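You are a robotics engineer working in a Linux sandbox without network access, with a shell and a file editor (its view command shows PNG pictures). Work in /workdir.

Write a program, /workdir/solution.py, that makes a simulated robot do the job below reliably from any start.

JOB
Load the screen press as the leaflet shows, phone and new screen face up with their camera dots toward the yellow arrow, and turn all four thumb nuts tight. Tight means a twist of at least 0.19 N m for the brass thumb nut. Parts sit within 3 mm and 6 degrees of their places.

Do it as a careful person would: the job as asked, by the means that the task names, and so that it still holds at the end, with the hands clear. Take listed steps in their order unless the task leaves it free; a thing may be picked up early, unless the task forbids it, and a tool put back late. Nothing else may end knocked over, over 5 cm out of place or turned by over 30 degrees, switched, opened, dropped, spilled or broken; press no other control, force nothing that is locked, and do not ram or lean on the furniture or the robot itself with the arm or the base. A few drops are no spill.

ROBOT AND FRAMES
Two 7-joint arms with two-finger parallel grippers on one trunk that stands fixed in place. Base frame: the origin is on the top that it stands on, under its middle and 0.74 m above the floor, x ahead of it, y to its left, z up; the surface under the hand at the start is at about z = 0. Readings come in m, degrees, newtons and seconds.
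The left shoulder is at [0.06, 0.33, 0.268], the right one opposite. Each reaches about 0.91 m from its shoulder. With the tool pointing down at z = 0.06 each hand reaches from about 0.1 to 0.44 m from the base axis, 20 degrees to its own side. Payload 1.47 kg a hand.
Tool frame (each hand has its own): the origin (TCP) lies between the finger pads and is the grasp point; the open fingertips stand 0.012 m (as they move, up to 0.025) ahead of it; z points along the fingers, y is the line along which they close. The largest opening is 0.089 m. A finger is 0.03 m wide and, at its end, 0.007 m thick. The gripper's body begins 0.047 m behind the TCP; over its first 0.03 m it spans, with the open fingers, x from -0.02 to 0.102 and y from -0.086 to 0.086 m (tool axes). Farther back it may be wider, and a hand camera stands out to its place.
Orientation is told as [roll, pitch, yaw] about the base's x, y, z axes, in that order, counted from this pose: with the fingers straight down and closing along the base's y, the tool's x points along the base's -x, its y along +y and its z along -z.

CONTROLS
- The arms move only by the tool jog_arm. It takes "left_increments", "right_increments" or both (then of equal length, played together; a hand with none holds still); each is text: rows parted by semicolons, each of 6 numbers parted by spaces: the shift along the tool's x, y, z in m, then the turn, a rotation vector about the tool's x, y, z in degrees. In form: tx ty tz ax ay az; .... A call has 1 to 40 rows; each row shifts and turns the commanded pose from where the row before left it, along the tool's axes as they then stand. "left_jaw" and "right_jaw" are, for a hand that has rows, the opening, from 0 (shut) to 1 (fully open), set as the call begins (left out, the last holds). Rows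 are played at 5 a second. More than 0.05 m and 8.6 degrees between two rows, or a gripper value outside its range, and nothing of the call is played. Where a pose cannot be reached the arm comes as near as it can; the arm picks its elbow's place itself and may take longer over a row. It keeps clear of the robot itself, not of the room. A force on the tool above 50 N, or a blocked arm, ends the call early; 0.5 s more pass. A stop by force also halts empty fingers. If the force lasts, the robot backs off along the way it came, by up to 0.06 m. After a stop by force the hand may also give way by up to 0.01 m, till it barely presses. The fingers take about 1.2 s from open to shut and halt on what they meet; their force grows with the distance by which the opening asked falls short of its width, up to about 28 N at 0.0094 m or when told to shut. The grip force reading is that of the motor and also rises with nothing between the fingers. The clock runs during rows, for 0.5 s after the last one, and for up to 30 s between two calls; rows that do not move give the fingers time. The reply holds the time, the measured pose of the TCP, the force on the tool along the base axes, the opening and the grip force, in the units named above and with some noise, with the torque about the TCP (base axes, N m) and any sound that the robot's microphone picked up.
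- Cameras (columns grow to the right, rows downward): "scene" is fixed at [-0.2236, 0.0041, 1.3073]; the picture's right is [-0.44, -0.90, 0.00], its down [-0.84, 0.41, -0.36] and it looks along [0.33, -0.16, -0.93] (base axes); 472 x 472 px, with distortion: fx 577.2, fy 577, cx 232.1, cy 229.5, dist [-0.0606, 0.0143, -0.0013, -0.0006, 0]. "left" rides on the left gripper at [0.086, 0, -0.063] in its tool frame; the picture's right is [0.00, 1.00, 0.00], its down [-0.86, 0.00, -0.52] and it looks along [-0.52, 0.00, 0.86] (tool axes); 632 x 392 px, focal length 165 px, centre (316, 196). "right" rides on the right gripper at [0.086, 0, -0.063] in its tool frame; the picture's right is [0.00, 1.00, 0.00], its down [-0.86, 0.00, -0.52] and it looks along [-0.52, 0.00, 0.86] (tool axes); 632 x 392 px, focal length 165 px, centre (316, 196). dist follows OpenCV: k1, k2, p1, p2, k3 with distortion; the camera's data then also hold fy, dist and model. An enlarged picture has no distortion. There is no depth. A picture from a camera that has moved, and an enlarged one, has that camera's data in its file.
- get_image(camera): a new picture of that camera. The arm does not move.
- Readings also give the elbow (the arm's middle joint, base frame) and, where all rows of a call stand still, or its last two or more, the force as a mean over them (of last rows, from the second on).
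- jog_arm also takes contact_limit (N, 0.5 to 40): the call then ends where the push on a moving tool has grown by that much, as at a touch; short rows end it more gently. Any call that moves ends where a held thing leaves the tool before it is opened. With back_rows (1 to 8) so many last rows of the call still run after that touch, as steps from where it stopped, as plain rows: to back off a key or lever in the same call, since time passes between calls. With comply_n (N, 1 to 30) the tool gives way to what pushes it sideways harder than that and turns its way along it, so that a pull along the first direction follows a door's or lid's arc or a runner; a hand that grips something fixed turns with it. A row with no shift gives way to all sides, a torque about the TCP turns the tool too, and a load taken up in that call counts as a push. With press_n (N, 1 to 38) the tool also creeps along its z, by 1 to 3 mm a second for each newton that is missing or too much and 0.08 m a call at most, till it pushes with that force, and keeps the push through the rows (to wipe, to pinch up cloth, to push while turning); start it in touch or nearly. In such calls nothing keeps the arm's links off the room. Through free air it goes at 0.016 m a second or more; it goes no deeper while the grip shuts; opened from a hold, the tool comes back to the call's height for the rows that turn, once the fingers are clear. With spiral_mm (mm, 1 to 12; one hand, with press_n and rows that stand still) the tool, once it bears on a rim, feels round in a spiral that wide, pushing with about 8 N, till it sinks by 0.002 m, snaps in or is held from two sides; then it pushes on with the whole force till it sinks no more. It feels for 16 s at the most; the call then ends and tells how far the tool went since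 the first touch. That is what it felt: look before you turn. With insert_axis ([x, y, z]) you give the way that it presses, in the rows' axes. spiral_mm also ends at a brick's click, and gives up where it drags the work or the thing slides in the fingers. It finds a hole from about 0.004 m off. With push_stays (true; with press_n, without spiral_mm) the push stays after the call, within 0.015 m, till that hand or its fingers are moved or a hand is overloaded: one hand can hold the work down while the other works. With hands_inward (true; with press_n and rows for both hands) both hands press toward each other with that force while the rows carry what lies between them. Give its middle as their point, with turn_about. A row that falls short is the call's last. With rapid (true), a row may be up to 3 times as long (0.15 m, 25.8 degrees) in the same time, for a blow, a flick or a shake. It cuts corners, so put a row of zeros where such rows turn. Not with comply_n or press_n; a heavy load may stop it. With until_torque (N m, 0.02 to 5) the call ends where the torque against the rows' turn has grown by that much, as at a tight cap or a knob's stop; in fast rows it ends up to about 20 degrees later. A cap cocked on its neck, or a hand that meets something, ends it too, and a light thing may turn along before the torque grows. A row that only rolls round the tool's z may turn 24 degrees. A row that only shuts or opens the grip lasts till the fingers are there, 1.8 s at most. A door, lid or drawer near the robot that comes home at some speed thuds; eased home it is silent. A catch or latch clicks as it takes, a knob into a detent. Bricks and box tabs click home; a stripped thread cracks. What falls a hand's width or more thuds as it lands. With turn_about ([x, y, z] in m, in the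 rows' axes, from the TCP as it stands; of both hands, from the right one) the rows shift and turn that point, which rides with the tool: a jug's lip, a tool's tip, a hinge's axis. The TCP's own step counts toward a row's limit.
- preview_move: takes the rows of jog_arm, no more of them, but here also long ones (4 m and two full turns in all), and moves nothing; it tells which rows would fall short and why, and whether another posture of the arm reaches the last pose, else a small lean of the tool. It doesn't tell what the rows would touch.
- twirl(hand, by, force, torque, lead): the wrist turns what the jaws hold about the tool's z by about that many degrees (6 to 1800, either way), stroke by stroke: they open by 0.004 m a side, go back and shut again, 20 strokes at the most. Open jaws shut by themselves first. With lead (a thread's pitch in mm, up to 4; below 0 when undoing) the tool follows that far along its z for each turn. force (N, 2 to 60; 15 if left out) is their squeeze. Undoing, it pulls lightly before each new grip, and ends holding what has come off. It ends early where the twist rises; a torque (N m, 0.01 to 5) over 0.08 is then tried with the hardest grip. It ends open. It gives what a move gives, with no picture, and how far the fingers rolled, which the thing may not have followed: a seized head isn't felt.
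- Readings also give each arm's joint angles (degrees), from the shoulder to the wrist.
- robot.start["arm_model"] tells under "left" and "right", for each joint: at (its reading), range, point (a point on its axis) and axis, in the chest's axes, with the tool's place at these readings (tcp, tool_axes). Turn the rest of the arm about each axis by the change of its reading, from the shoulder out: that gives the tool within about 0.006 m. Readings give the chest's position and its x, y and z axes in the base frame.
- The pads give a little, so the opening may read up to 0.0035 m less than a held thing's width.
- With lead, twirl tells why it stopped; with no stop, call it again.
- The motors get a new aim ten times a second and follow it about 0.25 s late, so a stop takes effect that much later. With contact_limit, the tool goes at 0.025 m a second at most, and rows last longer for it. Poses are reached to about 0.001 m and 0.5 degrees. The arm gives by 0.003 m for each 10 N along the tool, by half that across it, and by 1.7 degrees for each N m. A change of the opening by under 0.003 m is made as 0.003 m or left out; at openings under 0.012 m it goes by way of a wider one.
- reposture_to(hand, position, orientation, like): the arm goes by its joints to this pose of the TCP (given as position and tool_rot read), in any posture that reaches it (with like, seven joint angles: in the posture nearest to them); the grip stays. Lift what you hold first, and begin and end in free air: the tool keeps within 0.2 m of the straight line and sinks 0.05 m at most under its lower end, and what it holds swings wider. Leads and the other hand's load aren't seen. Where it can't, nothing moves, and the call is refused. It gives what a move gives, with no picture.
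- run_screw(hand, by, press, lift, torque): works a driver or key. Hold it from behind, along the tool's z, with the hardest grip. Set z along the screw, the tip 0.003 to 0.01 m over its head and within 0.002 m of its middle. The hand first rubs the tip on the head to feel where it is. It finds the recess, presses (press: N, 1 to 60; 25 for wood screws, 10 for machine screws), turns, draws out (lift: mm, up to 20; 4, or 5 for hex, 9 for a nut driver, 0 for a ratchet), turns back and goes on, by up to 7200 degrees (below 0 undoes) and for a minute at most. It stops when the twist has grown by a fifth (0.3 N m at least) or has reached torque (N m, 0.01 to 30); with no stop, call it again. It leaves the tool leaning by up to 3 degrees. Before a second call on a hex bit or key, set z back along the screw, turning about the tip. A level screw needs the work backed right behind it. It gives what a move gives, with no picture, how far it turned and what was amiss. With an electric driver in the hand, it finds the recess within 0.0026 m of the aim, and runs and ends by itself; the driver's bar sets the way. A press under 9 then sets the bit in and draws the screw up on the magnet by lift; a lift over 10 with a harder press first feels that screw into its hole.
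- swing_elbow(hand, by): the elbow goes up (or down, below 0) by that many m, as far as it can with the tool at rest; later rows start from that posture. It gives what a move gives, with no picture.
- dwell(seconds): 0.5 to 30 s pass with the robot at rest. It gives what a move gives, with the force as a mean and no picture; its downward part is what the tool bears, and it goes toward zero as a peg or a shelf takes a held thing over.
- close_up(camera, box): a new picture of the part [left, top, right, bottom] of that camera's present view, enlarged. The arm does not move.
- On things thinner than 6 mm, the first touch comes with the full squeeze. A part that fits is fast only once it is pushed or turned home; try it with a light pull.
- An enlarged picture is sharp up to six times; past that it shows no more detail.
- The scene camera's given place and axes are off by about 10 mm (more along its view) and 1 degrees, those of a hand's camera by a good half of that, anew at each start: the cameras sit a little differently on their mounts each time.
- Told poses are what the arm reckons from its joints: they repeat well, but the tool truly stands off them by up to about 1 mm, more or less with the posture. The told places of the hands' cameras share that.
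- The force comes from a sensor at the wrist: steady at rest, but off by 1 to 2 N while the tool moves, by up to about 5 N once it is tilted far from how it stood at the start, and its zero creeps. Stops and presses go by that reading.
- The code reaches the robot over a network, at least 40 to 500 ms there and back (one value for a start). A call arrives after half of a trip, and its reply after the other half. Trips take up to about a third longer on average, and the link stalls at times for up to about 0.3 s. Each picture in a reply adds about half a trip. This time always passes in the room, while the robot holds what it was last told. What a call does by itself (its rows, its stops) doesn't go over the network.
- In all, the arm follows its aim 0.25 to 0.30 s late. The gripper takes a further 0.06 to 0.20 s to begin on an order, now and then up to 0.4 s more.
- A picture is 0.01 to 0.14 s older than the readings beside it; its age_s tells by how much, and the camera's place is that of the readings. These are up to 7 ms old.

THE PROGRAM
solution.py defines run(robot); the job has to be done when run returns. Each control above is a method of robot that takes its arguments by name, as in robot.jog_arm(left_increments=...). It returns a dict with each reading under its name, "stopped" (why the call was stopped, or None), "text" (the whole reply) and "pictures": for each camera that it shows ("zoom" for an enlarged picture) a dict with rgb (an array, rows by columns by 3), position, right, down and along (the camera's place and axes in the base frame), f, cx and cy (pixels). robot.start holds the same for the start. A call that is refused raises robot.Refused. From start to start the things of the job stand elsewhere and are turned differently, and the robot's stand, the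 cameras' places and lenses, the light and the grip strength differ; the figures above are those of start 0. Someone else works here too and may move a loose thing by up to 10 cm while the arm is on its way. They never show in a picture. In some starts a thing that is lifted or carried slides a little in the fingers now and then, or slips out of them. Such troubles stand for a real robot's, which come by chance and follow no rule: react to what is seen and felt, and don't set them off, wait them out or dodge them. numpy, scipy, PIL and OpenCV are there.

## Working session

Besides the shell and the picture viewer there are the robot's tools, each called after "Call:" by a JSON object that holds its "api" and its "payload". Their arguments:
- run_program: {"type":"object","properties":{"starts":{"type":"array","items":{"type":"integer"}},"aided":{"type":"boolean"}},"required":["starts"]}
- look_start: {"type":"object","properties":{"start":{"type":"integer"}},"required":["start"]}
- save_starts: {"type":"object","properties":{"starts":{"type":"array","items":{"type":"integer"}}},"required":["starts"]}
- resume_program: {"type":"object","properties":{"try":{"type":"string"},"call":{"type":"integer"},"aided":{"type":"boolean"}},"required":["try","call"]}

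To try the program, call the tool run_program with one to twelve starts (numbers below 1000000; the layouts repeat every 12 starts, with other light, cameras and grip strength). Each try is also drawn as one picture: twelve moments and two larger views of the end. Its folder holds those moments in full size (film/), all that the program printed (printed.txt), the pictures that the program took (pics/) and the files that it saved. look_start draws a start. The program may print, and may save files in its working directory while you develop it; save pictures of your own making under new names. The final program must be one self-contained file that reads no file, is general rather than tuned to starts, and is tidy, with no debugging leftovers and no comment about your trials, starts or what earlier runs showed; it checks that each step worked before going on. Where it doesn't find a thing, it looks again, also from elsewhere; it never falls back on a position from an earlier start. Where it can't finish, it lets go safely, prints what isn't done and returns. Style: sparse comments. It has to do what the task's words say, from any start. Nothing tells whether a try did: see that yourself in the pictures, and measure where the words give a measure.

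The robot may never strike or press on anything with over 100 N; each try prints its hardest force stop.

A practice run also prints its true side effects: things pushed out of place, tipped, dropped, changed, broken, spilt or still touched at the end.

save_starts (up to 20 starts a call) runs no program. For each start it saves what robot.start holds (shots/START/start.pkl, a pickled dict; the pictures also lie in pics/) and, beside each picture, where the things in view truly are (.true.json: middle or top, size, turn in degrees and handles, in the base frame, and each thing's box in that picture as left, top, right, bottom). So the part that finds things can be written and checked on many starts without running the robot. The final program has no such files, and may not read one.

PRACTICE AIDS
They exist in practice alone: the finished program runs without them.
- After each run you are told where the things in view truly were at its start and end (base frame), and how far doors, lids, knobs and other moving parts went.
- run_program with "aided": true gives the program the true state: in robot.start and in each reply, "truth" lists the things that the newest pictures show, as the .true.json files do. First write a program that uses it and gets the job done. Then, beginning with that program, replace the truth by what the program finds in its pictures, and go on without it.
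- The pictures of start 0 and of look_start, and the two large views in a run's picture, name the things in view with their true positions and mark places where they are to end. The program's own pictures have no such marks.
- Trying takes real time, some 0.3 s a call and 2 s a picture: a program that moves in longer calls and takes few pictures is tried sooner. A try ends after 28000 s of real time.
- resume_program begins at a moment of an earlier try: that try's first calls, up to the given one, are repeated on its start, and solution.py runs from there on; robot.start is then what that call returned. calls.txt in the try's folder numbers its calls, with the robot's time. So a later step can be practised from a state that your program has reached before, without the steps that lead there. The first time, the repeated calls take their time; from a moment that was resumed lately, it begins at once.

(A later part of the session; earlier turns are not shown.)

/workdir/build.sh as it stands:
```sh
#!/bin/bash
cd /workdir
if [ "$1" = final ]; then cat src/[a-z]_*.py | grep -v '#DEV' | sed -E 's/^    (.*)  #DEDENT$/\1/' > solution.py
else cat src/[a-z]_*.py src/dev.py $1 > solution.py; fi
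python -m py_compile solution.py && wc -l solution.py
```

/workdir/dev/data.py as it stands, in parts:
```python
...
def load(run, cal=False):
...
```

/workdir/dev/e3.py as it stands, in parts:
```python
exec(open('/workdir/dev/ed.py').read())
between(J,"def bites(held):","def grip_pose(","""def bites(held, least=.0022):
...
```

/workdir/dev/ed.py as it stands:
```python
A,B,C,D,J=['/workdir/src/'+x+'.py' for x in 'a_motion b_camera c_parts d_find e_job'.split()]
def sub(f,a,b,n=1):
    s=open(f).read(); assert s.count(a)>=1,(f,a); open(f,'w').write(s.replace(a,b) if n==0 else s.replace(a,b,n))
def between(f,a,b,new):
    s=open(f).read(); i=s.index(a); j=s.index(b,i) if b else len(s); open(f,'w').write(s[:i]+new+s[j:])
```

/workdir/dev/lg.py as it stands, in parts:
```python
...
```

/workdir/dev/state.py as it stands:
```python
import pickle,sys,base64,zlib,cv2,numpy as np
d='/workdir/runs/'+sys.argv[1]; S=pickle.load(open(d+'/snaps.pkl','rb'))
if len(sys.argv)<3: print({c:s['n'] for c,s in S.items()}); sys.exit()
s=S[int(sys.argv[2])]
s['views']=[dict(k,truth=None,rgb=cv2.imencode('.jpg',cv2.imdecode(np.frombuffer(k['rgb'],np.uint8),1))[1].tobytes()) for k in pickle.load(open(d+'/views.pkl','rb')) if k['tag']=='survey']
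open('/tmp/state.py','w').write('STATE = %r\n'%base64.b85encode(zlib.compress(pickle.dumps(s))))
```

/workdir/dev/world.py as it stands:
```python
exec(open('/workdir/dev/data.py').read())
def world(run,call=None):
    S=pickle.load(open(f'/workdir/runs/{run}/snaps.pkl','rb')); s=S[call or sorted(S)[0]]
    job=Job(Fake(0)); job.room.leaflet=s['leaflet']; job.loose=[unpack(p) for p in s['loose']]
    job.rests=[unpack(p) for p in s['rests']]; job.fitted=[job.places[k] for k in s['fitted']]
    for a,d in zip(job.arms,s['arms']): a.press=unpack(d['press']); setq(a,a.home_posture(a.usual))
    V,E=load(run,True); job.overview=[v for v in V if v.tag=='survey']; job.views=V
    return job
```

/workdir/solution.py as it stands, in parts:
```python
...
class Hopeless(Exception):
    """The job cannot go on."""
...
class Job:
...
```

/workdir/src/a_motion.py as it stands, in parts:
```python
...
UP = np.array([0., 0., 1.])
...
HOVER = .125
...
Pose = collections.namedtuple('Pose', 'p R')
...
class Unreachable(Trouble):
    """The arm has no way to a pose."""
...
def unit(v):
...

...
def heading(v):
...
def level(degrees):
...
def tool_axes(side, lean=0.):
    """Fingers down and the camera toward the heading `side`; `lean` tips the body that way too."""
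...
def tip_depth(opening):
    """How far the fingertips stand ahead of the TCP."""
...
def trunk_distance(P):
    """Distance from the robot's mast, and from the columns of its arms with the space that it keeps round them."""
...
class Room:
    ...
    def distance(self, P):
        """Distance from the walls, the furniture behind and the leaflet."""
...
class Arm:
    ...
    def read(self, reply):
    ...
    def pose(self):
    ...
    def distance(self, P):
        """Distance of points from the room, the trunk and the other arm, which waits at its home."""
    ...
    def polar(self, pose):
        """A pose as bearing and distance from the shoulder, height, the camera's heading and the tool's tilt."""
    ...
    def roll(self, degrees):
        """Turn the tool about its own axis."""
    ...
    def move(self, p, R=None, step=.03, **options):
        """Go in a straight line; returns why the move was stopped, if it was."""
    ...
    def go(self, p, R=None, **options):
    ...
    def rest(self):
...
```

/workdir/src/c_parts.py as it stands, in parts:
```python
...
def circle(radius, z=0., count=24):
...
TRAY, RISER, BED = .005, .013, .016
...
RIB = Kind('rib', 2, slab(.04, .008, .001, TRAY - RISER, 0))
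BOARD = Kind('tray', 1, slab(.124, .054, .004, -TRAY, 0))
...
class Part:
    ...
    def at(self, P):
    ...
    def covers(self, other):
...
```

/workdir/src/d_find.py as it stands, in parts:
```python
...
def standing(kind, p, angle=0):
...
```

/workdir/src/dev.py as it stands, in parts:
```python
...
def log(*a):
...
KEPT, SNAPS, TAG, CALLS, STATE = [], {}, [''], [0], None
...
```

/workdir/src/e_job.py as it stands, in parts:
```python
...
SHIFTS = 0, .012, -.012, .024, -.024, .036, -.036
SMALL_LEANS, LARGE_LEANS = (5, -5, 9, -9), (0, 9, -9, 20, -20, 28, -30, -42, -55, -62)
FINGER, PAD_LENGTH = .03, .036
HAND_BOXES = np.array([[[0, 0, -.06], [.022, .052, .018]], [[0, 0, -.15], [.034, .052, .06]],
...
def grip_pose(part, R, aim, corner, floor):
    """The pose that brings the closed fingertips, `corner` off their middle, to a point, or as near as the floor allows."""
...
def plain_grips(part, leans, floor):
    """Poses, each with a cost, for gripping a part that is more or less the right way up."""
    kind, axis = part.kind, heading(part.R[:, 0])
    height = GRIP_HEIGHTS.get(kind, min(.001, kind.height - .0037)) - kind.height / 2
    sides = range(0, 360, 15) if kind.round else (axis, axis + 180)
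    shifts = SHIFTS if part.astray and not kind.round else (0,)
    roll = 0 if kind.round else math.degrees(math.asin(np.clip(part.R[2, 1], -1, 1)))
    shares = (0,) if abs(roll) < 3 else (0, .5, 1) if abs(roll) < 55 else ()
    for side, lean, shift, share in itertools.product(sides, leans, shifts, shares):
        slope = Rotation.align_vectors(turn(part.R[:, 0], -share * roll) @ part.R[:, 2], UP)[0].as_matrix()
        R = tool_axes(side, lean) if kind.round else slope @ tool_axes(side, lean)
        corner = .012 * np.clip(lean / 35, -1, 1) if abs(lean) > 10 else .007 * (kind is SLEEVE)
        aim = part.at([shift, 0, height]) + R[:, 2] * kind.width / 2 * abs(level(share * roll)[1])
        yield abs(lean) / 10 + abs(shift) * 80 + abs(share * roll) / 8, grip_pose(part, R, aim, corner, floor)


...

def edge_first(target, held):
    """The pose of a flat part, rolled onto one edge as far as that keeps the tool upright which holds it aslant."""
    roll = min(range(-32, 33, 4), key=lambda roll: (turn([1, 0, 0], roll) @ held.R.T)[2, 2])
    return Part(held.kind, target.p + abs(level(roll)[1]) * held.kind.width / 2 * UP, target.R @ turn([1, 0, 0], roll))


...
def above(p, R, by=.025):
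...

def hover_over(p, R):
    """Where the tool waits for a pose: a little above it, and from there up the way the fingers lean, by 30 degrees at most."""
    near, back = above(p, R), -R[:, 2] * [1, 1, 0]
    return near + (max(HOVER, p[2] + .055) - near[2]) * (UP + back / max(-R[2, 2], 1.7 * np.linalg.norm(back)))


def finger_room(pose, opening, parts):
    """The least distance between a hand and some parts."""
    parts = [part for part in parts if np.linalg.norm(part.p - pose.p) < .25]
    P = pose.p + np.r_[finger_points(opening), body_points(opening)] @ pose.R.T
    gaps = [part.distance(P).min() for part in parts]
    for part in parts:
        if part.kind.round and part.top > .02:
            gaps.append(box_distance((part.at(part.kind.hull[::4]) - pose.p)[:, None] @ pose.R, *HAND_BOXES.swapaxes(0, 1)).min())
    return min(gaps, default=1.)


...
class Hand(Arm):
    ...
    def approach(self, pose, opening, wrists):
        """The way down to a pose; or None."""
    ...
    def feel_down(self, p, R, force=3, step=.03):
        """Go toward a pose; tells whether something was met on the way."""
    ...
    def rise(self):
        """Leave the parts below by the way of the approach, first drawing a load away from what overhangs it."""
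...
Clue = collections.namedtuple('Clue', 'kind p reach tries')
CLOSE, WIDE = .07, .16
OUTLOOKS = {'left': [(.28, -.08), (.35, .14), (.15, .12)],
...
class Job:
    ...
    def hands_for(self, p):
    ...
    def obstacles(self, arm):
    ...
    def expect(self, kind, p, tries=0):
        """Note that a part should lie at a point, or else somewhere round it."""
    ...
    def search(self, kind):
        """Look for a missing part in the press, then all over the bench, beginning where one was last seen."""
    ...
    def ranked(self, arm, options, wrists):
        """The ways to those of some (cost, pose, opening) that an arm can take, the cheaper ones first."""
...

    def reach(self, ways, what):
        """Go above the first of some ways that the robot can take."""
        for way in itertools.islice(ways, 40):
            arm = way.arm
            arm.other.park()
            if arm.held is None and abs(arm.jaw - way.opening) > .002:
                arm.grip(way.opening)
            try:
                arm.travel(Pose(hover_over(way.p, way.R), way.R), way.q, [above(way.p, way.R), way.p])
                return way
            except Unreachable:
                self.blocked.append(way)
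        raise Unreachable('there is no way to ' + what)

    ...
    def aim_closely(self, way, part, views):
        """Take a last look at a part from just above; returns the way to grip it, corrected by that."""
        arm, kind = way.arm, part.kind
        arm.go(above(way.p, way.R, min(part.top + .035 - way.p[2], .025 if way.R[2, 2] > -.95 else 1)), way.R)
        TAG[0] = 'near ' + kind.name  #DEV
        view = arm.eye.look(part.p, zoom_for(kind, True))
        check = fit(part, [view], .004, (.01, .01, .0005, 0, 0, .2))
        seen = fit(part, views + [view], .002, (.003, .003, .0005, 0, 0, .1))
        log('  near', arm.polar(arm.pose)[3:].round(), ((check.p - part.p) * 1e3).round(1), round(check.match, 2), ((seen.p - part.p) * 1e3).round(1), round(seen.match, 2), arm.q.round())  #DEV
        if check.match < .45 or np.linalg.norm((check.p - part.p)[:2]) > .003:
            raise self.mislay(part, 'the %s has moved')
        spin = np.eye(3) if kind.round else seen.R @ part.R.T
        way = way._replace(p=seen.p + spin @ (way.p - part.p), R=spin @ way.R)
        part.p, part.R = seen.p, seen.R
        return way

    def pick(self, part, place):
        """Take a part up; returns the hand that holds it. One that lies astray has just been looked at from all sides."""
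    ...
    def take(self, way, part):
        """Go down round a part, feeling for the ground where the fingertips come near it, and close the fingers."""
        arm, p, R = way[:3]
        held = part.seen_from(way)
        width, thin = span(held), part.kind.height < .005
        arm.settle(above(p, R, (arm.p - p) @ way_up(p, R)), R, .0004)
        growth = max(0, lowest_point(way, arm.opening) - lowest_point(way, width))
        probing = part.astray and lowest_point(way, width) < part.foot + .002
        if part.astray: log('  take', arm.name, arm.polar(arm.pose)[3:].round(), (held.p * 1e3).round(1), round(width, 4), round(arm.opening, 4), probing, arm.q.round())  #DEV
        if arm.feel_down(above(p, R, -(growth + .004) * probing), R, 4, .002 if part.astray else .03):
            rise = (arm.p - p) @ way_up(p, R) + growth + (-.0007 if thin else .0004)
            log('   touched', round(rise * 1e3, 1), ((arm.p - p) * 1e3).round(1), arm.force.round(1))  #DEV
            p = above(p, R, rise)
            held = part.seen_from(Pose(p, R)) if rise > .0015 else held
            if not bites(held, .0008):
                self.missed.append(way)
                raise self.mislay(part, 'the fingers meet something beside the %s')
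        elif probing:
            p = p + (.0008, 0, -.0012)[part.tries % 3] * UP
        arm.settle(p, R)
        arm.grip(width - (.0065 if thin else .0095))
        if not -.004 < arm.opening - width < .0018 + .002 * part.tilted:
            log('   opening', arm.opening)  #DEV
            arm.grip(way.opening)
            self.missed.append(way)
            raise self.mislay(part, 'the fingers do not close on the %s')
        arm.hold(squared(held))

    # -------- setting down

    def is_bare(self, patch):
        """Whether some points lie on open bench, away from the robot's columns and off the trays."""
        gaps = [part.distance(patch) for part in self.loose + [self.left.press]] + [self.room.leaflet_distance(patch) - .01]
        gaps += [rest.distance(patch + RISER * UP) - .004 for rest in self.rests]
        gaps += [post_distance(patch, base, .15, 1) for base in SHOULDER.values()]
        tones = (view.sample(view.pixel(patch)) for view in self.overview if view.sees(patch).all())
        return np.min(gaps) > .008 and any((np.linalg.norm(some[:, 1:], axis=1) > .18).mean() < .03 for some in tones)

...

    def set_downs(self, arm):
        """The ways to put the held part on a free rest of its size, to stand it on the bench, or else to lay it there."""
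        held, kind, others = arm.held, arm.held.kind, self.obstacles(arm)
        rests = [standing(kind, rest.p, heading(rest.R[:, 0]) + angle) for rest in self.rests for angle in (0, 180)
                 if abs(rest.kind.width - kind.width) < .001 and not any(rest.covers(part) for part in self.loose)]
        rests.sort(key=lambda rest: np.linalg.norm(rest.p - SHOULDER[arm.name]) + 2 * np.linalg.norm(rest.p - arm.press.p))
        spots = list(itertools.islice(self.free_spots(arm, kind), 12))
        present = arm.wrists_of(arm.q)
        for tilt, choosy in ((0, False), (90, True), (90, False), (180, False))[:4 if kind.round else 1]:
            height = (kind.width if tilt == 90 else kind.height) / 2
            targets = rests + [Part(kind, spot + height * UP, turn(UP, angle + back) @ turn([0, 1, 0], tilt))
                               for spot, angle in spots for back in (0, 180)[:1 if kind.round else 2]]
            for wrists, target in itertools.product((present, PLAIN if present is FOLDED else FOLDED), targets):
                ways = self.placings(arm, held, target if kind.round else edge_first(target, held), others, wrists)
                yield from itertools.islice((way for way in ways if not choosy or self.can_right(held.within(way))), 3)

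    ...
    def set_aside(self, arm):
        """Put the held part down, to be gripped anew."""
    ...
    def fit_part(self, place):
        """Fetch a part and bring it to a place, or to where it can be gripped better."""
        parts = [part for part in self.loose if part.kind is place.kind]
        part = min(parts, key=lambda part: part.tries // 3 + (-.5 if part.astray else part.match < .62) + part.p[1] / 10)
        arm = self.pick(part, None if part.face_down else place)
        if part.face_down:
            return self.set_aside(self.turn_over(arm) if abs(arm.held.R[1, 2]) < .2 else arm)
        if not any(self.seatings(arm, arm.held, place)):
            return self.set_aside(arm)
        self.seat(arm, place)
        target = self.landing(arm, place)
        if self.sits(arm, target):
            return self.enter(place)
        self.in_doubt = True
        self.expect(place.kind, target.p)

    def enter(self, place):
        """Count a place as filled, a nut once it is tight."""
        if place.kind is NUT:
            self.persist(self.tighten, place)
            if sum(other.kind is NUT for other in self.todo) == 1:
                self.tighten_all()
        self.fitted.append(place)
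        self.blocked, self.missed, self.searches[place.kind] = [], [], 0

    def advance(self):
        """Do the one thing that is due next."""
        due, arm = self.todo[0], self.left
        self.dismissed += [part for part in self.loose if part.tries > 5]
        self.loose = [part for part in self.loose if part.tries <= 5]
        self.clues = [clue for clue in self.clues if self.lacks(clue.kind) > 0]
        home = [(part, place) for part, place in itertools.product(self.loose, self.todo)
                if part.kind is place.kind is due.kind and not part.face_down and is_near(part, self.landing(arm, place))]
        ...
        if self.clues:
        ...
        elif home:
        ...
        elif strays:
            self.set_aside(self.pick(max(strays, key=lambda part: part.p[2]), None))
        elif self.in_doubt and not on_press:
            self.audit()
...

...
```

```bash
cd /workdir && python - <<'E'
exec(open('dev/ed.py').read())
between(J,"def hover_over(p, R):","def finger_room",'''def hover_over(p, R, height=None):
    """Where the tool waits for a pose: a little above it, and from there up the way the fingers lean, by 30 degrees at most."""
    near, back, height = above(p, R), -R[:, 2] * [1, 1, 0], height or max(HOVER, p[2] + .055)
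    return near + (height - near[2]) * (UP + back / max(-R[2, 2], 1.7 * np.linalg.norm(back)))


''')
sub(J,"arm.go(above(way.p, way.R, min(part.top + .035 - way.p[2], .025 if way.R[2, 2] > -.95 else 1)), way.R)","arm.go(hover_over(way.p, way.R, part.top + .035), way.R)")
sub(J,"def edge_first(",'''def touches(part):
    """Poses, each with a cost, with the shut fingertips on top of a part."""
    kind = part.kind
    for along, side, lean in itertools.product((0,) if kind.round else SHIFTS[::3], range(0, 360, 30), (0, -25, -50)):
        R = tool_axes(heading(part.R[:, 0]) + side, lean)
        spot = part.at([along, 0, 0])
        column = spot + np.outer(np.arange(.03, 0, -.001), UP)
        top = column[np.argmax(part.distance(column) < .0005)]
        for corner in (-FINGER / 2,) if lean else (0, -.01, .01):
            yield abs(lean) / 10 + abs(along) * 100 + abs(corner) * 100, Pose(top - R @ [corner, 0, tip_depth(0)], R)


def edge_first(''')
sub(J,"    # -------- setting down\n",'''    # -------- sliding

    def strokes(self, part):
        """Shifts that take a part clear of its neighbours without running it into any, the best first."""
        press, hull = self.left.press, part.kind.hull
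        others = [other for other in self.obstacles(self.left) if other is not part and np.linalg.norm(other.p - part.p) < .25]
        corners = part.at(hull if part.kind.round else hull[:len(hull) // 2] * [1, 1, 0])
        rim = np.linspace(corners, np.roll(corners, 1, 0), 1 if part.kind.round else 24).reshape(-1, 3)
        on_press = part.foot > BED - .003 and press.distance(part.p * [1, 1, 0]) < 1e-6
        tall = [other for other in others if other.kind not in (RIB, BOARD) and other.top > (BED + .001) * on_press]

        def gaps(P, parts):
            return np.min([trunk_distance(P) / 4, self.room.distance(P) / 4] + [other.distance(P) for other in parts], 0)

        found = []
        for way in map(level, heading(part.R[:, 0]) + np.arange(0, 360, 22.5)):
            front = rim[part.distance(rim + .002 * way) > part.distance(rim) + .0006]
            least = np.minimum(gaps(front, others), 0) - .001
            for length in np.arange(.004, .085, .004):
                off_press = press.distance(part.p * [1, 1, 0] + (length + .005) * way) > 1e-6
                if on_press and off_press or (gaps(front + length * way, others) < least).any():
                    break
                room = gaps((rim + length * way) * [1, 1, 0] + (BED * on_press + .004) * UP, tall).min()
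                found.append((length / 12 - min(room, .016) + self.random.normal(0, .0012), length * way))
        return [stroke for _, stroke in sorted(found, key=lambda pair: pair[0]) if np.linalg.norm(stroke) > .007]

    def nudge(self, part):
        """Slide a part that the fingers cannot get round, with their tips pressed lightly on its top."""
        others = [other for other in self.obstacles(self.left) if other is not part]
        poses, arms = list(touches(part)), self.hands_for(part.p)
        choices = [(arm, arm.usual) for arm in arms] + [(arm, arm.unusual) for arm in arms]
        part.tries += 1
        for stroke in self.strokes(part)[:12]:
            options = [(cost - min(gap, .008) * 500, (p, R), .001) for cost, (p, R) in poses
                       if (gap := min(finger_room(Pose(p + t * stroke, R), 0, others) for t in (0, .5, 1))) > .001]
            ways = (way for arm, wrists in choices for way in self.ranked(arm, options, wrists)
                    if arm.approach(Pose(way.p + stroke, way.R), way.opening, wrists))
            with contextlib.suppress(Unreachable):
                arm, p, R = self.reach(ways, 'slide the ' + part.kind.name)[:3]
                break
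        else:
            raise Unreachable('there is no way to slide the ' + part.kind.name)
        self.loose.remove(part)
        self.expect(part.kind, part.p + stroke, part.tries)
        self.in_doubt |= arm.press.covers(part) and bool(self.fitted)
        arm.feel_down(above(p, R), R)
        log('NUDGE', part.kind.name, part.p.round(3), stroke.round(3), arm.name, arm.polar(arm.pose)[3:].round(), 'call', CALLS[0])  #DEV
        if arm.feel_down(above(p, R, -.008), R, 2, .002) and arm.p[2] < p[2] + .012:
            log('   met', ((arm.p - p) * 1e3).round(1), arm.force.round(1))  #DEV
            arm.move(arm.p + stroke, step=.0022, press_n=4, insert_axis=(-R[2]).tolist())
            log('   slid', ((arm.p - p) * 1e3).round(1), arm.force.round(1))  #DEV
        arm.rise()

    # -------- setting down
''')
sub(J,"""        part = min(parts, key=lambda part: part.tries // 3 + (-.5 if part.astray else part.match < .62) + part.p[1] / 10)
        arm = self.pick(part, None if part.face_down else place)
""","""        part = min(parts, key=lambda part: part.tries // 3 + (-.5 if part.astray else part.match < .62) + part.p[1] / 10)
        if self.is_stuck(part):
            return self.nudge(part)
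        arm = self.pick(part, None if part.face_down else place)
""")
sub(J,"""            self.set_aside(self.pick(max(strays, key=lambda part: part.p[2]), None))
""","""            self.clear_away(max(strays, key=lambda part: part.p[2]))
""")
sub(J,"    def enter(self, place):",'''    def clear_away(self, part):
        if self.is_stuck(part):
            return self.nudge(part)
        self.set_aside(self.pick(part, None))

    def enter(self, place):''')
sub(J,"    def strokes(self, part):",'''    def is_stuck(self, part):
        """Whether a part has withstood two more tries at gripping it."""
        return part.tries % 3 == 2 and (part.astray or part.tries > 3)

    def strokes(self, part):''')
sub(J,"part.tries > 5]","part.tries > PATIENCE]")
sub(J,"part.tries <= 5]","part.tries <= PATIENCE]")
sub(J,"CLOSE, WIDE = .07, .16","CLOSE, WIDE, PATIENCE = .07, .16, 10")
E
cat > dev/t58.py <<'E'
exec(open('dev/world.py').read())
import time
for s,c,w in ((213,289,'mat'),(217,528,'mat'),(222,267,'mat'),(212,466,'pad'),(221,374,'screen'),(220,618,'plate'),(215,1026,'bar'),(218,1239,'token')):
    job=world(f'040_start{s}',c); part=[p for p in job.loose if w in p.kind.name and p.astray][0]; t=time.time()
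    S=job.strokes(part); t1=time.time()-t
    print(s,w,part.p.round(3),round(heading(part.R[:,0])),part.R[:,2].round(2),[(x[:2]*1e3).round().tolist() for x in S[:5]],round(t1,1))
    def reach(ways,what):
        way=next(ways,None)
        if way is None: raise Unreachable
        print('   ',way.arm.name,way.arm.polar(way)[3:].round(),((way.p-part.p)*1e3).round(),round(time.time()-t,1)); raise StopIteration
    job.reach=reach
    try: job.nudge(part)
    except StopIteration: pass
    except Unreachable as e: print('   ',e,round(time.time()-t,1))
E
python dev/t58.py
```

```text
213 mat [ 0.205 -0.072  0.011] 1 [ 0.   -0.32  0.95] [[-12.0, 11.0], [-0.0, 12.0], [8.0, 9.0], [-14.0, 14.0], [-0.0, 20.0]] 0.8Traceback (most recent call last):
  File "/workdir/dev/t58.py", line 12, in <module>
    try: job.nudge(part)
         ~~~~~~~~~^^^^^^
  File "/workdir/src/e_job.py", line 659, in nudge
    arm, p, R = self.reach(ways, 'slide the ' + part.kind.name)[:3]
                ~~~~~~~~~~^^^^^^^^^^^^^^^^^^^^^^^^^^^^^^^^^^^^^
  File "/workdir/dev/t58.py", line 8, in reach
    way=next(ways,None)
  File "/workdir/src/e_job.py", line 656, in <genexpr>
    ways = (way for arm, wrists in choices for way in self.ranked(arm, options, wrists)
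                                                      ~~~~~~~~~~~^^^^^^^^^^^^^^^^^^^^^^
  File "/workdir/src/e_job.py", line 453, in ranked
    for _, (p, R), opening in sorted(options, key=lambda option: option[0] + arm.effort(option[1])):
                              ~~~~~~^^^^^^^^^^^^^^^^^^^^^^^^^^^^^^^^^^^^^^^^^^^^^^^^^^^^^^^^^^^^^^^
  File "/workdir/src/e_job.py", line 453, in <lambda>
    for _, (p, R), opening in sorted(options, key=lambda option: option[0] + arm.effort(option[1])):
                                                                             ~~~~~~~~~~^^^^^^^^^^^
  File "/workdir/src/e_job.py", line 167, in effort
    joint = wrap(self.last_joint(self.polar(pose)))
                                 ~~~~~~~~~~^^^^^^
  File "/workdir/src/a_motion.py", line 267, in polar
    d, tilt = pose.p - SHOULDER[self.name], Rotation.align_vectors(pose.R[:, 2], -UP)[0]
              ^^^^^^
AttributeError: 'tuple' object has no attribute 'p'
```

```bash
cd /workdir && python - <<'E'
exec(open('dev/ed.py').read())
sub(J,"""(cost - min(gap, .008) * 500, (p, R), .001) for cost, (p, R) in poses
                       if (gap := min(finger_room(Pose(p + t * stroke, R), 0, others) for t in (0, .5, 1))) > .001]""",
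"""(cost - min(gap, .008) * 500, pose, .001) for cost, pose in poses
                       if (gap := min(finger_room(Pose(pose.p + t * stroke, pose.R), 0, others) for t in (0, .5, 1))) > .001]""")
E
python dev/t58.py
```

```text
213 mat [ 0.205 -0.072  0.011] 1 [ 0.   -0.32  0.95] [[22.0, 10.0], [4.0, 11.0], [-6.0, 15.0], [7.0, 19.0], [-9.0, 8.0]] 0.8
    right [-89.   0.   0.] [ 0.  0. 26.] 2.7
217 mat [ 0.185 -0.069  0.011] -169 [ 0.07 -0.31  0.95] [[11.0, 17.0], [3.0, 16.0], [7.0, 35.0], [-6.0, 27.0], [27.0, 18.0]] 0.5
    right [-79.   0.   0.] [ 0.  0. 26.] 1.9
222 mat [ 0.202 -0.096  0.014] -5 [0.04 0.43 0.9 ] [[8.0, 2.0], [-11.0, 5.0], [-20.0, 2.0], [-32.0, 3.0], [4.0, 7.0]] 0.3
    right [-95.   0.   0.] [ 1. 10. 26.] 1.6
212 pad [ 0.254 -0.274  0.018] -177 [-0.15  0.12  0.98] [[0.0, -8.0], [-4.0, -11.0], [-14.0, -7.0], [5.0, -11.0], [-13.0, -15.0]] 0.9
    right [-147.    0.    0.] [ 0.  0. 26.] 3.2
221 screen [ 0.229 -0.258  0.016] 0 [ 0.   -0.09  1.  ] [[-11.0, -26.0], [9.0, -22.0], [-8.0, -19.0], [0.0, -32.0], [-17.0, -17.0]] 0.8
    right [-120.    0.    0.] [ 0.  0. 25.] 2.9
220 plate [ 0.278 -0.271  0.015] 6 [-0.07  0.3   0.95] [[1.0, -8.0], [2.0, -24.0], [-3.0, -11.0], [6.0, -11.0], [1.0, -12.0]] 0.6
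    right [-114.    0.    0.] [ 0.  0. 28.] 2.4Traceback (most recent call last):
  File "/workdir/dev/t58.py", line 4, in <module>
    job=world(f'040_start{s}',c); part=[p for p in job.loose if w in p.kind.name and p.astray][0]; t=time.time()
                                       ~~~~~~~~~~~~~~~~~~~~~~~~~~~~~~~~~~~~~~~~~~~~~~~~~~~~~~~^^^
IndexError: list index out of range
```

```bash
cd /workdir && python - <<'E'
exec(open('dev/ed.py').read())
between(J,"        press, hull = self.left.press","        on_press =","""        press, kind, ring = self.left.press, part.kind, circle(1, count=160)
        others = [other for other in self.obstacles(self.left) if other is not part and np.linalg.norm(other.p - part.p) < .25]
        rim = part.at(kind.hull if kind.round else ring / np.abs(ring).max(1)[:, None] * [kind.length / 2, kind.width / 2, 0])
""")
between(J,"                room = gaps((rim","        return [stroke for","""                room = gaps((rim + length * way) * [1, 1, 0] + (BED * on_press + .004) * UP, tall)
                crowding = np.sqrt(np.mean(np.maximum(.024 - room, 0) ** 2))
                found.append((crowding + length / 25 + self.random.normal(0, .0004), length * way))
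""")
sub('dev/t58.py',"if w in p.kind.name and p.astray][0]","if w in p.kind.name][-1]")
E
python dev/t58.py
```

```text
213 mat [ 0.205 -0.072  0.011] 1 [ 0.   -0.32  0.95] [[-0.0, 16.0], [10.0, 26.0], [9.0, 22.0], [7.0, 19.0], [25.0, 26.0]] 0.7
    right [-89.   0.   0.] [ 0.  0. 26.] 2.5
217 mat [ 0.185 -0.069  0.011] -169 [ 0.07 -0.31  0.95] [[20.0, 30.0], [30.0, 20.0], [11.0, 17.0], [37.0, 25.0], [15.0, 23.0]] 0.4
    right [-109.    0.    0.] [-24.  -5.  26.] 1.8
222 mat [ 0.202 -0.096  0.014] -5 [0.04 0.43 0.9 ] [[-14.0, 7.0], [-18.0, 9.0], [-68.0, 5.0], [-5.0, 6.0], [-60.0, 5.0]] 0.1
    right [-95.   0.   0.] [ 1. 10. 26.] 1.0
212 pad [ 0.254 -0.274  0.018] -177 [-0.15  0.12  0.98] [[18.0, -16.0], [15.0, -5.0], [15.0, -13.0], [14.0, -29.0], [16.0, -32.0]] 0.4
    right [-87.   0.   0.] [ 0.  0. 26.] 1.8
221 screen [ 0.229 -0.258  0.016] 0 [ 0.   -0.09  1.  ] [[-12.0, -30.0], [0.0, -24.0], [-11.0, -26.0], [-15.0, -37.0], [-8.0, -19.0]] 0.3
    right [-120.    0.    0.] [ 0.  0. 25.] 1.6
220 plate [ 0.278 -0.271  0.015] 6 [-0.07  0.3   0.95] [[-5.0, -15.0], [1.0, -12.0], [-6.0, -19.0], [-3.0, -11.0], [-2.0, -8.0]] 0.2
    right [-144.    0.    0.] [ 0.  0. 28.] 1.3
215 bar [ 0.314 -0.19   0.017] 76 [0. 0. 1.] [[33.0, -55.0], [35.0, -26.0], [31.0, -51.0], [37.0, -62.0], [29.0, -48.0]] 0.9
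    right [-104.    0.    0.] [ 0.  0. 28.] 2.9
218 token [ 0.251 -0.122  0.02 ] 8 [-0.03  0.03  1.  ] [[-16.0, 12.0], [-13.0, 10.0], [-6.0, 10.0], [-19.0, 5.0], [-27.0, 7.0]] 0.1
    right [-22.   0.   0.] [-9.  4. 27.] 0.6
```

```bash
cd /workdir && python - <<'E'
exec(open('dev/ed.py').read())
sub(J,"on_press = part.foot > BED - .003 and press.distance(part.p * [1, 1, 0]) < 1e-6","""below = part.p * [1, 1, 0] + BED / 2 * UP
        on_press = part.foot > BED - .005 and press.distance(below) < 0""")
sub(J,"off_press = press.distance(part.p * [1, 1, 0] + (length + .005) * way) > 1e-6","off_press = press.distance(below + length * way) > max(-.005, press.distance(below) + .001)")
E
cat > dev/multi.py <<'E'
# usage: multi.py 'extra code' run:call ...   builds a solution that resumes any of these moments
import pickle,sys,base64,zlib,cv2,numpy as np,subprocess
states=[]
for a in sys.argv[2:]:
    run,c=a.split(':'); d='/workdir/runs/'+run; S=pickle.load(open(d+'/snaps.pkl','rb')); c=max(k for k in S if k<=int(c)); s=S[c]
    K=pickle.load(open(d+'/views.pkl','rb'))
    s['views']=[dict(k,truth=None,rgb=cv2.imencode('.jpg',cv2.imdecode(np.frombuffer(k['rgb'],np.uint8),1),[1,60])[1].tobytes()) for k in K if k['tag']=='survey']
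    L=open(d+'/calls.txt').read().split('\n'); ups=[int(l.split()[0]) for l in L if l.endswith('close_up')]
    K=[k for k in K if k['call']>0]; n=max(i for i,k in enumerate(K) if k['call']<=c)
    print(run,c,'-> call',ups[n]+c-K[n]['call'])
    states.append((s['start']['right_joint angles']+s['start']['left_joint angles'],base64.b85encode(zlib.compress(pickle.dumps(s)))))
open('/tmp/state.py','w').write('STATES = %r\n'%states+'''
_run2, _restore2, _advance2 = run, restore, Job.advance
def run(robot):
    global STATE
    q = np.r_[robot.start['right_joint angles'], robot.start['left_joint angles']]
    STATE = min(STATES, key=lambda s: np.abs(q - s[0]).max())[1]
    _run2(robot)
def restore(job):
    _restore2(job); job.n0, job.c0 = len(job.fitted), CALLS[0]
    %s
    return True
def advance(self):
    if len(self.fitted) > self.n0 or CALLS[0] > self.c0 + 260: raise Hopeless('enough')
    _advance2(self)
Job.advance = advance
'''%sys.argv[1])
subprocess.run(['./build.sh','/tmp/state.py'])
E
python dev/multi.py 'for p in job.loose: p.tries = 2 * p.astray' 040_start213:289 040_start222:267 040_start221:374 040_start212:466; ls -la solution.py
```

```text
2221 solution.py
040_start213 289 -> call 286
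040_start222 267 -> call 267
040_start221 374 -> call 374
040_start212 466 -> call 466
-rw-r--r-- 1 agent agent 1145690 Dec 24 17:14 solution.py
```

Call:
{"api": "resume_program", "payload": {"try": "040_start213", "call": 286, "aided": true}}

```text
start 213: the program ran to its end; ended at 848 s after 268 calls; force stops 0; side effects: none; picture: runs/041_start213/film.png
truly, at the start (base frame, m): blue bed mat middle [0.192, -0.042, 0.015], turned -90.0 degrees; purple phone body middle [0.192, 0.048, 0.017], turned -90.0 degrees; new glass screen middle [0.192, -0.302, 0.014], turned -90.0 degrees; yellow cushion pad middle [0.192, -0.392, 0.015], turned -90.0 degrees; silver pressure plate middle [0.192, -0.482, 0.017], turned -90.0 degrees; red stop peg middle [0.379, -0.145, 0.016], turned -96.0 degrees; white spacer sleeve middle [0.399, -0.049, 0.017], turned 103.0 degrees; red stop peg middle [0.284, 0.137, 0.016], turned 170.0 degrees; white spacer sleeve middle [0.408, -0.181, 0.012], turned -119.0 degrees; red stop peg middle [0.367, -0.112, 0.016], turned 49.0 degrees; white spacer sleeve middle [0.028, -0.139, 0.012], turned -2.0 degrees; red stop peg middle [0.174, 0.198, 0.016], turned -7.0 degrees; white spacer sleeve middle [0.057, -0.193, 0.012], turned -172.0 degrees; green cross bar middle [0.305, -0.324, 0.017], turned -85.0 degrees; green cross bar middle [0.346, -0.32, 0.017], turned -85.0 degrees; orange job token middle [0.226, 0.181, 0.016], turned -92.0 degrees
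truly, at the end (base frame, m): blue bed mat middle [0.235, -0.055, 0.011], turned 93.0 degrees; purple phone body middle [0.194, 0.062, 0.017], turned -84.0 degrees; new glass screen middle [0.192, -0.302, 0.014], turned -90.0 degrees; yellow cushion pad middle [0.192, -0.392, 0.015], turned -90.0 degrees; silver pressure plate middle [0.192, -0.482, 0.017], turned -90.0 degrees; red stop peg middle [0.299, -0.155, 0.022], turned -87.0 degrees; white spacer sleeve middle [0.399, -0.049, 0.017], turned 103.0 degrees; red stop peg middle [0.206, -0.206, 0.022], turned -150.0 degrees; white spacer sleeve middle [0.408, -0.181, 0.012], turned -119.0 degrees; red stop peg middle [0.166, -0.19, 0.022], turned 64.0 degrees; white spacer sleeve middle [0.028, -0.139, 0.012], turned -2.0 degrees; red stop peg middle [0.258, -0.139, 0.022], turned -132.0 degrees; white spacer sleeve middle [0.057, -0.193, 0.012], turned -172.0 degrees; green cross bar middle [0.305, -0.324, 0.017], turned -85.0 degrees; green cross bar middle [0.346, -0.32, 0.017], turned -85.0 degrees; orange job token middle [0.226, 0.181, 0.016], turned -92.0 degrees
LOST bed mat [ 0.2257 -0.0649  0.0705]
LOST bed mat [ 0.2266 -0.0671  0.0649]
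Stopped: enough. Not done: 1 x bed mat, 1 x phone, 1 x new screen, 1 x cushion pad, 1 x pressure plate, 4 x white sleeve, 2 x cross bar, 4 x thumb nut, 1 x job token.
Counter({'the fingers meet something beside the bed ': 5, 'stopped in row 3 (right hand): the held th': 2, 'the fingers do not close on the bed mat': 1})
```

```bash
cd /workdir; ls -t runs | head -2; python dev/lg.py 213 '.' 0 40 150
```

```text
041_start213
040_start220
0 NUDGE bed mat [.205 -.072 .011] [.017 .017 .] right [1. . .] call 293
1  met [1.6 .1 .8] [.2 -.7 .8]
2  slid [1.5 .2 .8] [-.3 -.5 .8]
3 over bed mat [.222 -.054 .011] 3 call 305 [(([.216 , -.0684, .0116]), ([-.02, -.35, .94]), .77, True, ''), (([.216 , -.0684, .0116]), ([-.02, -.35, .9
4 bed mat [.216 -.068 .012] [-.02 -.35 .94] .77 try 4 call 305
5  take right [-3. -. -.] [12. .8 1.8] .0555 .0605 True [175. -66. -9. 142. 105. -71. -42.]
6  touched 7.6 [.6 -.6 7.3] [-.7 .2 .5]
7 TROUBLE the fingers meet something beside the bed mat
8 over bed mat [.216 -.068 .012] 3 call 324 [(([.216 , -.0687, .0116]), ([-.02, -.35, .94]), .8, True, ''), (([.2151, -.0672, .0015]), ([., ., 1.]), .5,
9 bed mat [.216 -.069 .012] [-.02 -.35 .94] .8 try 5 call 324
10  take right [-3. -. -.] [-24. .8 1.8] .0553 .0605 True [172. -6. -94. 138. 109. -66. -53.]
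11  touched 12.3 [.1 .3 12.] [-.3 -.5 1.]
12 TROUBLE the fingers meet something beside the bed mat
13 over bed mat [.216 -.069 .012] 3 call 338 [(([.216 , -.0685, .0116]), ([-.02, -.35, .94]), .81, True, ''), (([.2163, -.0702, .0204]), ([., ., 1.]), .4
14 NUDGE bed mat [.216 -.068 .012] [.008 .018 .] right [-123. . .] call 378
15  met [.4 .6 -.2] [-.7 .5 .7]
16  slid [8.5 18.1 -.8] [-2. -1.7 5.5]
17 over bed mat [.224 -.05 .012] 3 call 390 [(([.2249, -.055 , .0121]), ([.02, -.37, .93]), .78, True, ''), (([.2249, -.0537, .0118]), ([., ., 1.]), .44,
18 bed mat [.225 -.055 .012] [.02 -.37 .93] .78 try 7 call 390
19  take right [3. 11. .] [-36. 1. 16.4] .0575 .0708 True [161. -67. -88. 142. 10. -64. -6.]
20  touched -.9 [-.4 .1 -2.] [-.8 .6 .7]
21  opening .0524
22 TROUBLE the fingers do not close on the bed mat
23 over bed mat [.225 -.055 .012] 3 call 415 [(([.2259, -.0545, .0126]), ([.02, -.38, .92]), .78, True, ''), (([.2141, -.0531, .0015]), ([., ., 1.]), .39
24 bed mat [.226 -.055 .013] [.02 -.38 .92] .78 try 8 call 415
25  take right [3. 11. 1.] [-. .9 16.1] .0575 .0656 True [162. -6. -87. 147. 103. -58. -53.]
26  touched -1.4 [.1 .9 -1.5] [-.7 .5 1.]
27 STOP 428 jog_arm stopped in row 3 (right hand): the held thing left the tool; the commanded pose is now the measured one
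28 TROUBLE stopped in row 3 (right hand): the held thing left the tool; the commanded pose is now the measured one
29 LOST bed mat [.2257 -.0649 .0705]
30 search bed mat [.226 -.065 .07] 3 call 448 [(([.225 , -.0583, .0134]), ([. , -.4 , .92]), .76, True, ''), (([.1943, -.06 , .0135]), ([-. , -.41, .91])
31 over bed mat [.225 -.058 .013] 3 call 457 [(([.226 , -.0576, .0117]), ([.02, -.35, .94]), .79, True, ''), (([.2263, -.0624, .0216]), ([.03, -.67, .75]
32 bed mat [.226 -.058 .012] [.02 -.35 .94] .79 try 1 call 457
33  take right [3. 1. 1.] [. .8 16.4] .0576 .0656 True [163. -6. -87. 147. 103. -58. -53.]
34  touched -.8 [-.4 -.3 -1.1] [-.7 .8 .5]
35 STOP 469 jog_arm stopped in row 3 (right hand): the held thing left the tool; the commanded pose is now the measured one
36 TROUBLE stopped in row 3 (right hand): the held thing left the tool; the commanded pose is now the measured one
37 LOST bed mat [.2266 -.0671 .0649]
38 search bed mat [.227 -.067 .065] 3 call 489 [(([.2267, -.062 , .0117]), ([. , -.35, .94]), .8, True, ''), (([.2263, -.0629, .0175]), ([., ., 1.]), .46
39 over bed mat [.227 -.062 .012] 3 call 498 [(([.2273, -.0614, .0106]), ([.01, -.32, .95]), .81, True, ''), (([.2272, -.0621, .0175]), ([., ., 1.]), .42
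```

```bash
cd /workdir && cat > dev/takes.py <<'E'
import re,glob,sys,numpy as np
for f in sorted(sum([glob.glob(f'/workdir/runs/{p}/log.txt') for p in sys.argv[2:]],[])):
    L=[l for l in open(f) if not l.startswith(('preview','refused','   mark','   held','  peg','SOUND','STOP'))]; last=None
    for i,l in enumerate(L):
        m=re.match(r'(%s) \[([^\]]*)\] \[([^\]]*)\] (\S+) try'%sys.argv[1],l)
        if m and L[i+1].startswith('  take'):
            p,z=np.array(m[2].split(),float),np.array(m[3].split(),float); t=np.array(re.search(r'\[([^\]]*)\]',L[i+1])[1].split(),float)
            res='ok'
            for k in L[i+2:i+6]:
                if k.startswith('TROUBLE'): res='meet' if 'meet' in k else 'noclose' if 'close' in k else 'LOST' if 'left the tool' in k else k[8:30].strip(); break
                if k.startswith(('  aside','   lower','  meeting')): break
            a=np.radians(t[0]); y=np.array([-np.sin(a),np.cos(a),0]); roll=-np.degrees(np.arcsin(z@y)); tr=t[1]*np.cos(a)+t[2]*np.sin(a)
            row=(f.split('/')[-2][:3]+f.split('/')[-2][9:],m[1].split()[-1],round(p[2]*1e3),round(abs(roll)),round(tr*np.sign(roll)))
            if row!=last: print('\n%s %s z%d roll %d tool %d:'%row,end=' ')
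            print(res,end=' '); last=row
E
python dev/takes.py 'bed mat|new screen|cushion pad' '03[4-9]*' '040*' | grep -v meet | awk '$5>3' | tr '\n' '|' | cut -c1-5000; echo; python dev/takes.py 'bed mat|new screen|cushion pad' '03[4-9]*' '040*' | awk '$5<=3' | tr '\n' '|' | cut -c1-3000
```

```text
03570 mat z16 roll 5 tool 5: LOST |03671 pad z35 roll 6 tool 6: ok |03677 pad z13 roll 4 tool 4: ok |03677 pad z49 roll 47 tool 47: noclose |03681 pad z35 roll 7 tool 7: ok |03783 pad z13 roll 15 tool 7: ok |039209 screen z16 roll 5 tool 5: noclose |039209 screen z16 roll 5 tool 5: noclose |039210 screen z32 roll 16 tool 0: noclose noclose |039210 screen z32 roll 14 tool 0: LOST |039210 screen z32 roll 16 tool 0: noclose |040212 pad z17 roll 7 tool 7: noclose |040213 pad z18 roll 4 tool 0: ok |040214 mat z30 roll 26 tool 0: LOST |040214 mat z29 roll 26 tool 0: noclose LOST noclose |040214 mat z31 roll 29 tool 0: noclose |040214 mat z31 roll 31 tool 0: noclose |040214 mat z32 roll 32 tool 0: noclose |040214 mat z38 roll 49 tool -40: ok |040214 pad z50 roll 47 tool -43: ok |040215 pad z11 roll 9 tool 9: ok |040217 pad z33 roll 14 tool 14: ok |040217 pad z22 roll 4 tool 4: ok |040219 mat z40 roll 56 tool -34: ok |040219 screen z33 roll 12 tool 0: ok |040219 pad z48 roll 38 tool -1: noclose |040219 pad z47 roll 35 tool 0: noclose |040219 pad z47 roll 36 tool -54: ok |040221 screen z16 roll 5 tool 5: noclose noclose noclose noclose noclose noclose |040223 mat z16 roll 5 tool 5: ok |

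|03570 mat z13 roll 0 tool 0: ok |03570 mat z1 roll 0 tool 0: ok |03570 mat z18 roll 0 tool 0: ok |03570 mat z1 roll 0 tool 0: LOST |03570 mat z22 roll 0 tool 0: LOST |03570 mat z18 roll 0 tool 0: ok |03570 mat z1 roll 0 tool 0: ok |03676 mat z17 roll 0 tool 0: noclose |03677 mat z18 roll 0 tool 0: noclose |03677 pad z29 roll 0 tool 0: meet meet meet meet meet |03679 mat z18 roll 0 tool 0: meet |03680 screen z14 roll 1 tool 1: ok |03681 pad z15 roll 2 tool 2: ok |03681 pad z2 roll 0 tool 0: LOST |039200 mat z16 roll 3 tool 3: ok |039200 mat z1 roll 0 tool 0: ok |039202 pad z16 roll 0 tool 0: ok |039203 pad z36 roll 2 tool 2: ok |039203 pad z31 roll 0 tool 0: ok |039203 screen z28 roll 0 tool 0: ok |039206 mat z18 roll 0 tool 0: ok |039210 screen z25 roll 0 tool 0: ok |040212 screen z13 roll 1 tool 1: ok |040213 mat z18 roll 0 tool 0: noclose noclose |040213 screen z13 roll 1 tool 1: ok |040214 mat z1 roll 0 tool 0: ok |040214 screen z28 roll 0 tool 0: ok |040214 pad z2 roll 0 tool 0: ok |040215 screen z15 roll 0 tool 0: ok |040215 pad z2 roll 0 tool 0: ok |040217 mat z4 roll 0 tool 0: noclose |040217 pad z2 roll 0 tool 0: ok ok ok |040219 mat z1 roll 0 tool 0: ok |040219 screen z1 roll 0 tool 0: ok |040219 pad z2 roll 0 tool 0: LOST |040219 pad z32 roll 0 tool 0: LOST |040220 screen z14 roll 0 tool 0: ok |040222 screen z15 roll 0 tool 0: LOST ok |
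```

```bash
cd /workdir && python - <<'E'
exec(open('dev/ed.py').read())
between(J,"def touches(part):","def edge_first(",'''def touches(part, stroke):
    """Poses, each with a cost, with the shut fingertips on top of a part, best near the edge that leads in a stroke."""
    kind, way = part.kind, unit(stroke) @ part.R
    lead = np.clip(2 * way, -1, 1) * [.024, max(0, kind.width / 2 - .011), 0] * (not kind.round)
    for share, side, lean in itertools.product((1, .5, 0), range(0, 360, 30), (0, -25, -50)):
        R = tool_axes(heading(part.R[:, 0]) + side, lean)
        column = part.at(share * lead) + np.outer(np.arange(.03, 0, -.001), UP)
        top = column[np.argmax(part.distance(column) < .0005)]
        for corner in (-FINGER / 2,) if lean else (0, -.01, .01):
            cost = abs(lean) / 10 + abs(corner) * 100 + abs(level(side)[1]) - 3 * share
            yield cost, Pose(top - R @ [corner, 0, tip_depth(0)], R)


''')
sub(J,"poses, arms = list(touches(part)), self.hands_for(part.p)","arms = self.hands_for(part.p)")
sub(J,"for cost, pose in poses\n                       if (gap","for cost, pose in touches(part, stroke)\n                       if (gap")
sub(J,"self.reach(ways, 'slide the ' + part.kind.name)[:3]","self.reach(ways, 'slide the ' + part.kind.name, stroke)[:3]")
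sub(J,'''    def reach(self, ways, what):
        """Go above the first of some ways that the robot can take."""''','''    def reach(self, ways, what, *strokes):
        """Go above the first of some ways that the robot can take, and from whose end it can make these strokes."""''')
sub(J,"[above(way.p, way.R), way.p])","[above(way.p, way.R), way.p, *(way.p + s for s in strokes)])")
sub(J,"""                found.append((crowding + length / 25 + self.random.normal(0, .0004), length * way))
""","""                askew = min([.016] + [abs((part.p + length * way - rest.p) @ rest.R[:, 1]) for rest in rests])
                found.append((crowding + askew / 3 + length / 25 + self.random.normal(0, .0004), length * way))
""")
sub(J,"        def gaps(P, parts):","        rests = [rest for rest in self.free_rests(part) if np.linalg.norm(rest.p - part.p) < .1]\n\n        def gaps(P, parts):")
sub(J,"""        rests = [standing(kind, rest.p, heading(rest.R[:, 0]) + angle) for rest in self.rests for angle in (0, 180)
                 if abs(rest.kind.width - kind.width) < .001 and not any(rest.covers(part) for part in self.loose)]
""","""        rests = [standing(kind, rest.p, heading(rest.R[:, 0]) + angle) for rest in self.free_rests(held) for angle in (0, 180)]
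""")
sub(J,"    def set_downs(self, arm):",'''    def free_rests(self, part):
        return [rest for rest in self.rests if abs(rest.kind.width - part.kind.width) < .001
                and not any(rest.covers(other) for other in self.loose if other is not part)]

    def set_downs(self, arm):''')
sub(J,"(0, .5, 1) if abs(roll) < 55","(0, .3, .65, 1) if abs(roll) < 55")
sub(J,"yield abs(lean) / 10 + abs(shift) * 80 + abs(share * roll) / 8, grip_pose(part, R, aim, corner, floor)",
"""slant = abs(share * roll) / 8 + max(0, abs(roll - share * roll) - 5) / 2 * (kind.height < THIN)
        yield abs(lean) / 10 + abs(shift) * 80 + slant, grip_pose(part, R, aim, corner, floor)""")
sub(J,"FINGER, PAD_LENGTH = .03, .036","FINGER, PAD_LENGTH, THIN = .03, .036, .005")
sub(J,"part.kind.height < .005","part.kind.height < THIN")
sub(J,"log('   slid', ((arm.p - p) * 1e3).round(1), arm.force.round(1))","log('   slid', ((arm.p - p) * 1e3).round(1), arm.force.round(1), arm.q.round(), [l for l in arm.reply['text'].split('\\n') if 'short' in l or 'press' in l])")
sub('dev/t58.py',"def reach(ways,what):","def reach(ways,what,*a):")
E
python dev/t58.py; python dev/multi.py 'for p in job.loose: p.tries = 2 * p.astray' 040_start213:289 040_start222:267 040_start221:374 040_start212:466
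```

```text
213 mat [ 0.205 -0.072  0.011] 1 [ 0.   -0.32  0.95] [[-1.0, 28.0], [28.0, 29.0], [10.0, 26.0], [12.0, 30.0], [31.0, 32.0]] 0.8
    right [-179.    0.    0.] [18. 17. 32.] 2.9
217 mat [ 0.185 -0.069  0.011] -169 [ 0.07 -0.31  0.95] [[24.0, 37.0], [27.0, 40.0], [22.0, 33.0], [6.0, 31.0], [29.0, 43.0]] 0.7
    right [-169.    0.    0.] [20. 21. 32.] 2.6
222 mat [ 0.202 -0.096  0.014] -5 [0.04 0.43 0.9 ] [[-64.0, 5.0], [-52.0, 4.0], [-56.0, 4.0], [-14.0, 7.0], [-84.0, 7.0]] 0.2
    right [-5.  0.  0.] [-24.   2.  26.] 1.5
212 pad [ 0.254 -0.274  0.018] -177 [-0.15  0.12  0.98] [[14.0, -29.0], [2.0, -28.0], [16.0, -32.0], [12.0, -25.0], [-9.0, -26.0]] 0.7
    right [-177.    0.    0.] [  9. -17.  31.] 3.1
221 screen [ 0.229 -0.258  0.016] 0 [ 0.   -0.09  1.  ] [[0.0, -44.0], [-18.0, -44.0], [0.0, -40.0], [0.0, -48.0], [0.0, -36.0]] 0.6
    right [150.   0.   0.] [  0. -18.  24.] 2.8
220 plate [ 0.278 -0.271  0.015] 6 [-0.07  0.3   0.95] [[4.0, -44.0], [5.0, -48.0], [4.0, -40.0], [-13.0, -42.0], [-5.0, -15.0]] 0.4
    right [-174.    0.    0.] [  1. -17.  34.] 2.3
215 bar [ 0.314 -0.19   0.017] 76 [0. 0. 1.] [[5.0, -36.0], [6.0, -40.0], [4.0, -28.0], [8.0, -14.0], [4.0, -24.0]] 0.5
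    right [-134.    0.    0.] [ -6. -23.  28.] 2.7
218 token [ 0.251 -0.122  0.02 ] 8 [-0.03  0.03  1.  ] [[-13.0, 10.0], [-19.0, 5.0], [-23.0, 6.0], [-27.0, 7.0], [-6.0, 10.0]] 0.2
    right [-22.   0.   0.] [-9.  4. 27.] 2.2
2229 solution.py
040_start213 289 -> call 286
040_start222 267 -> call 267
040_start221 374 -> call 374
040_start212 466 -> call 466
```

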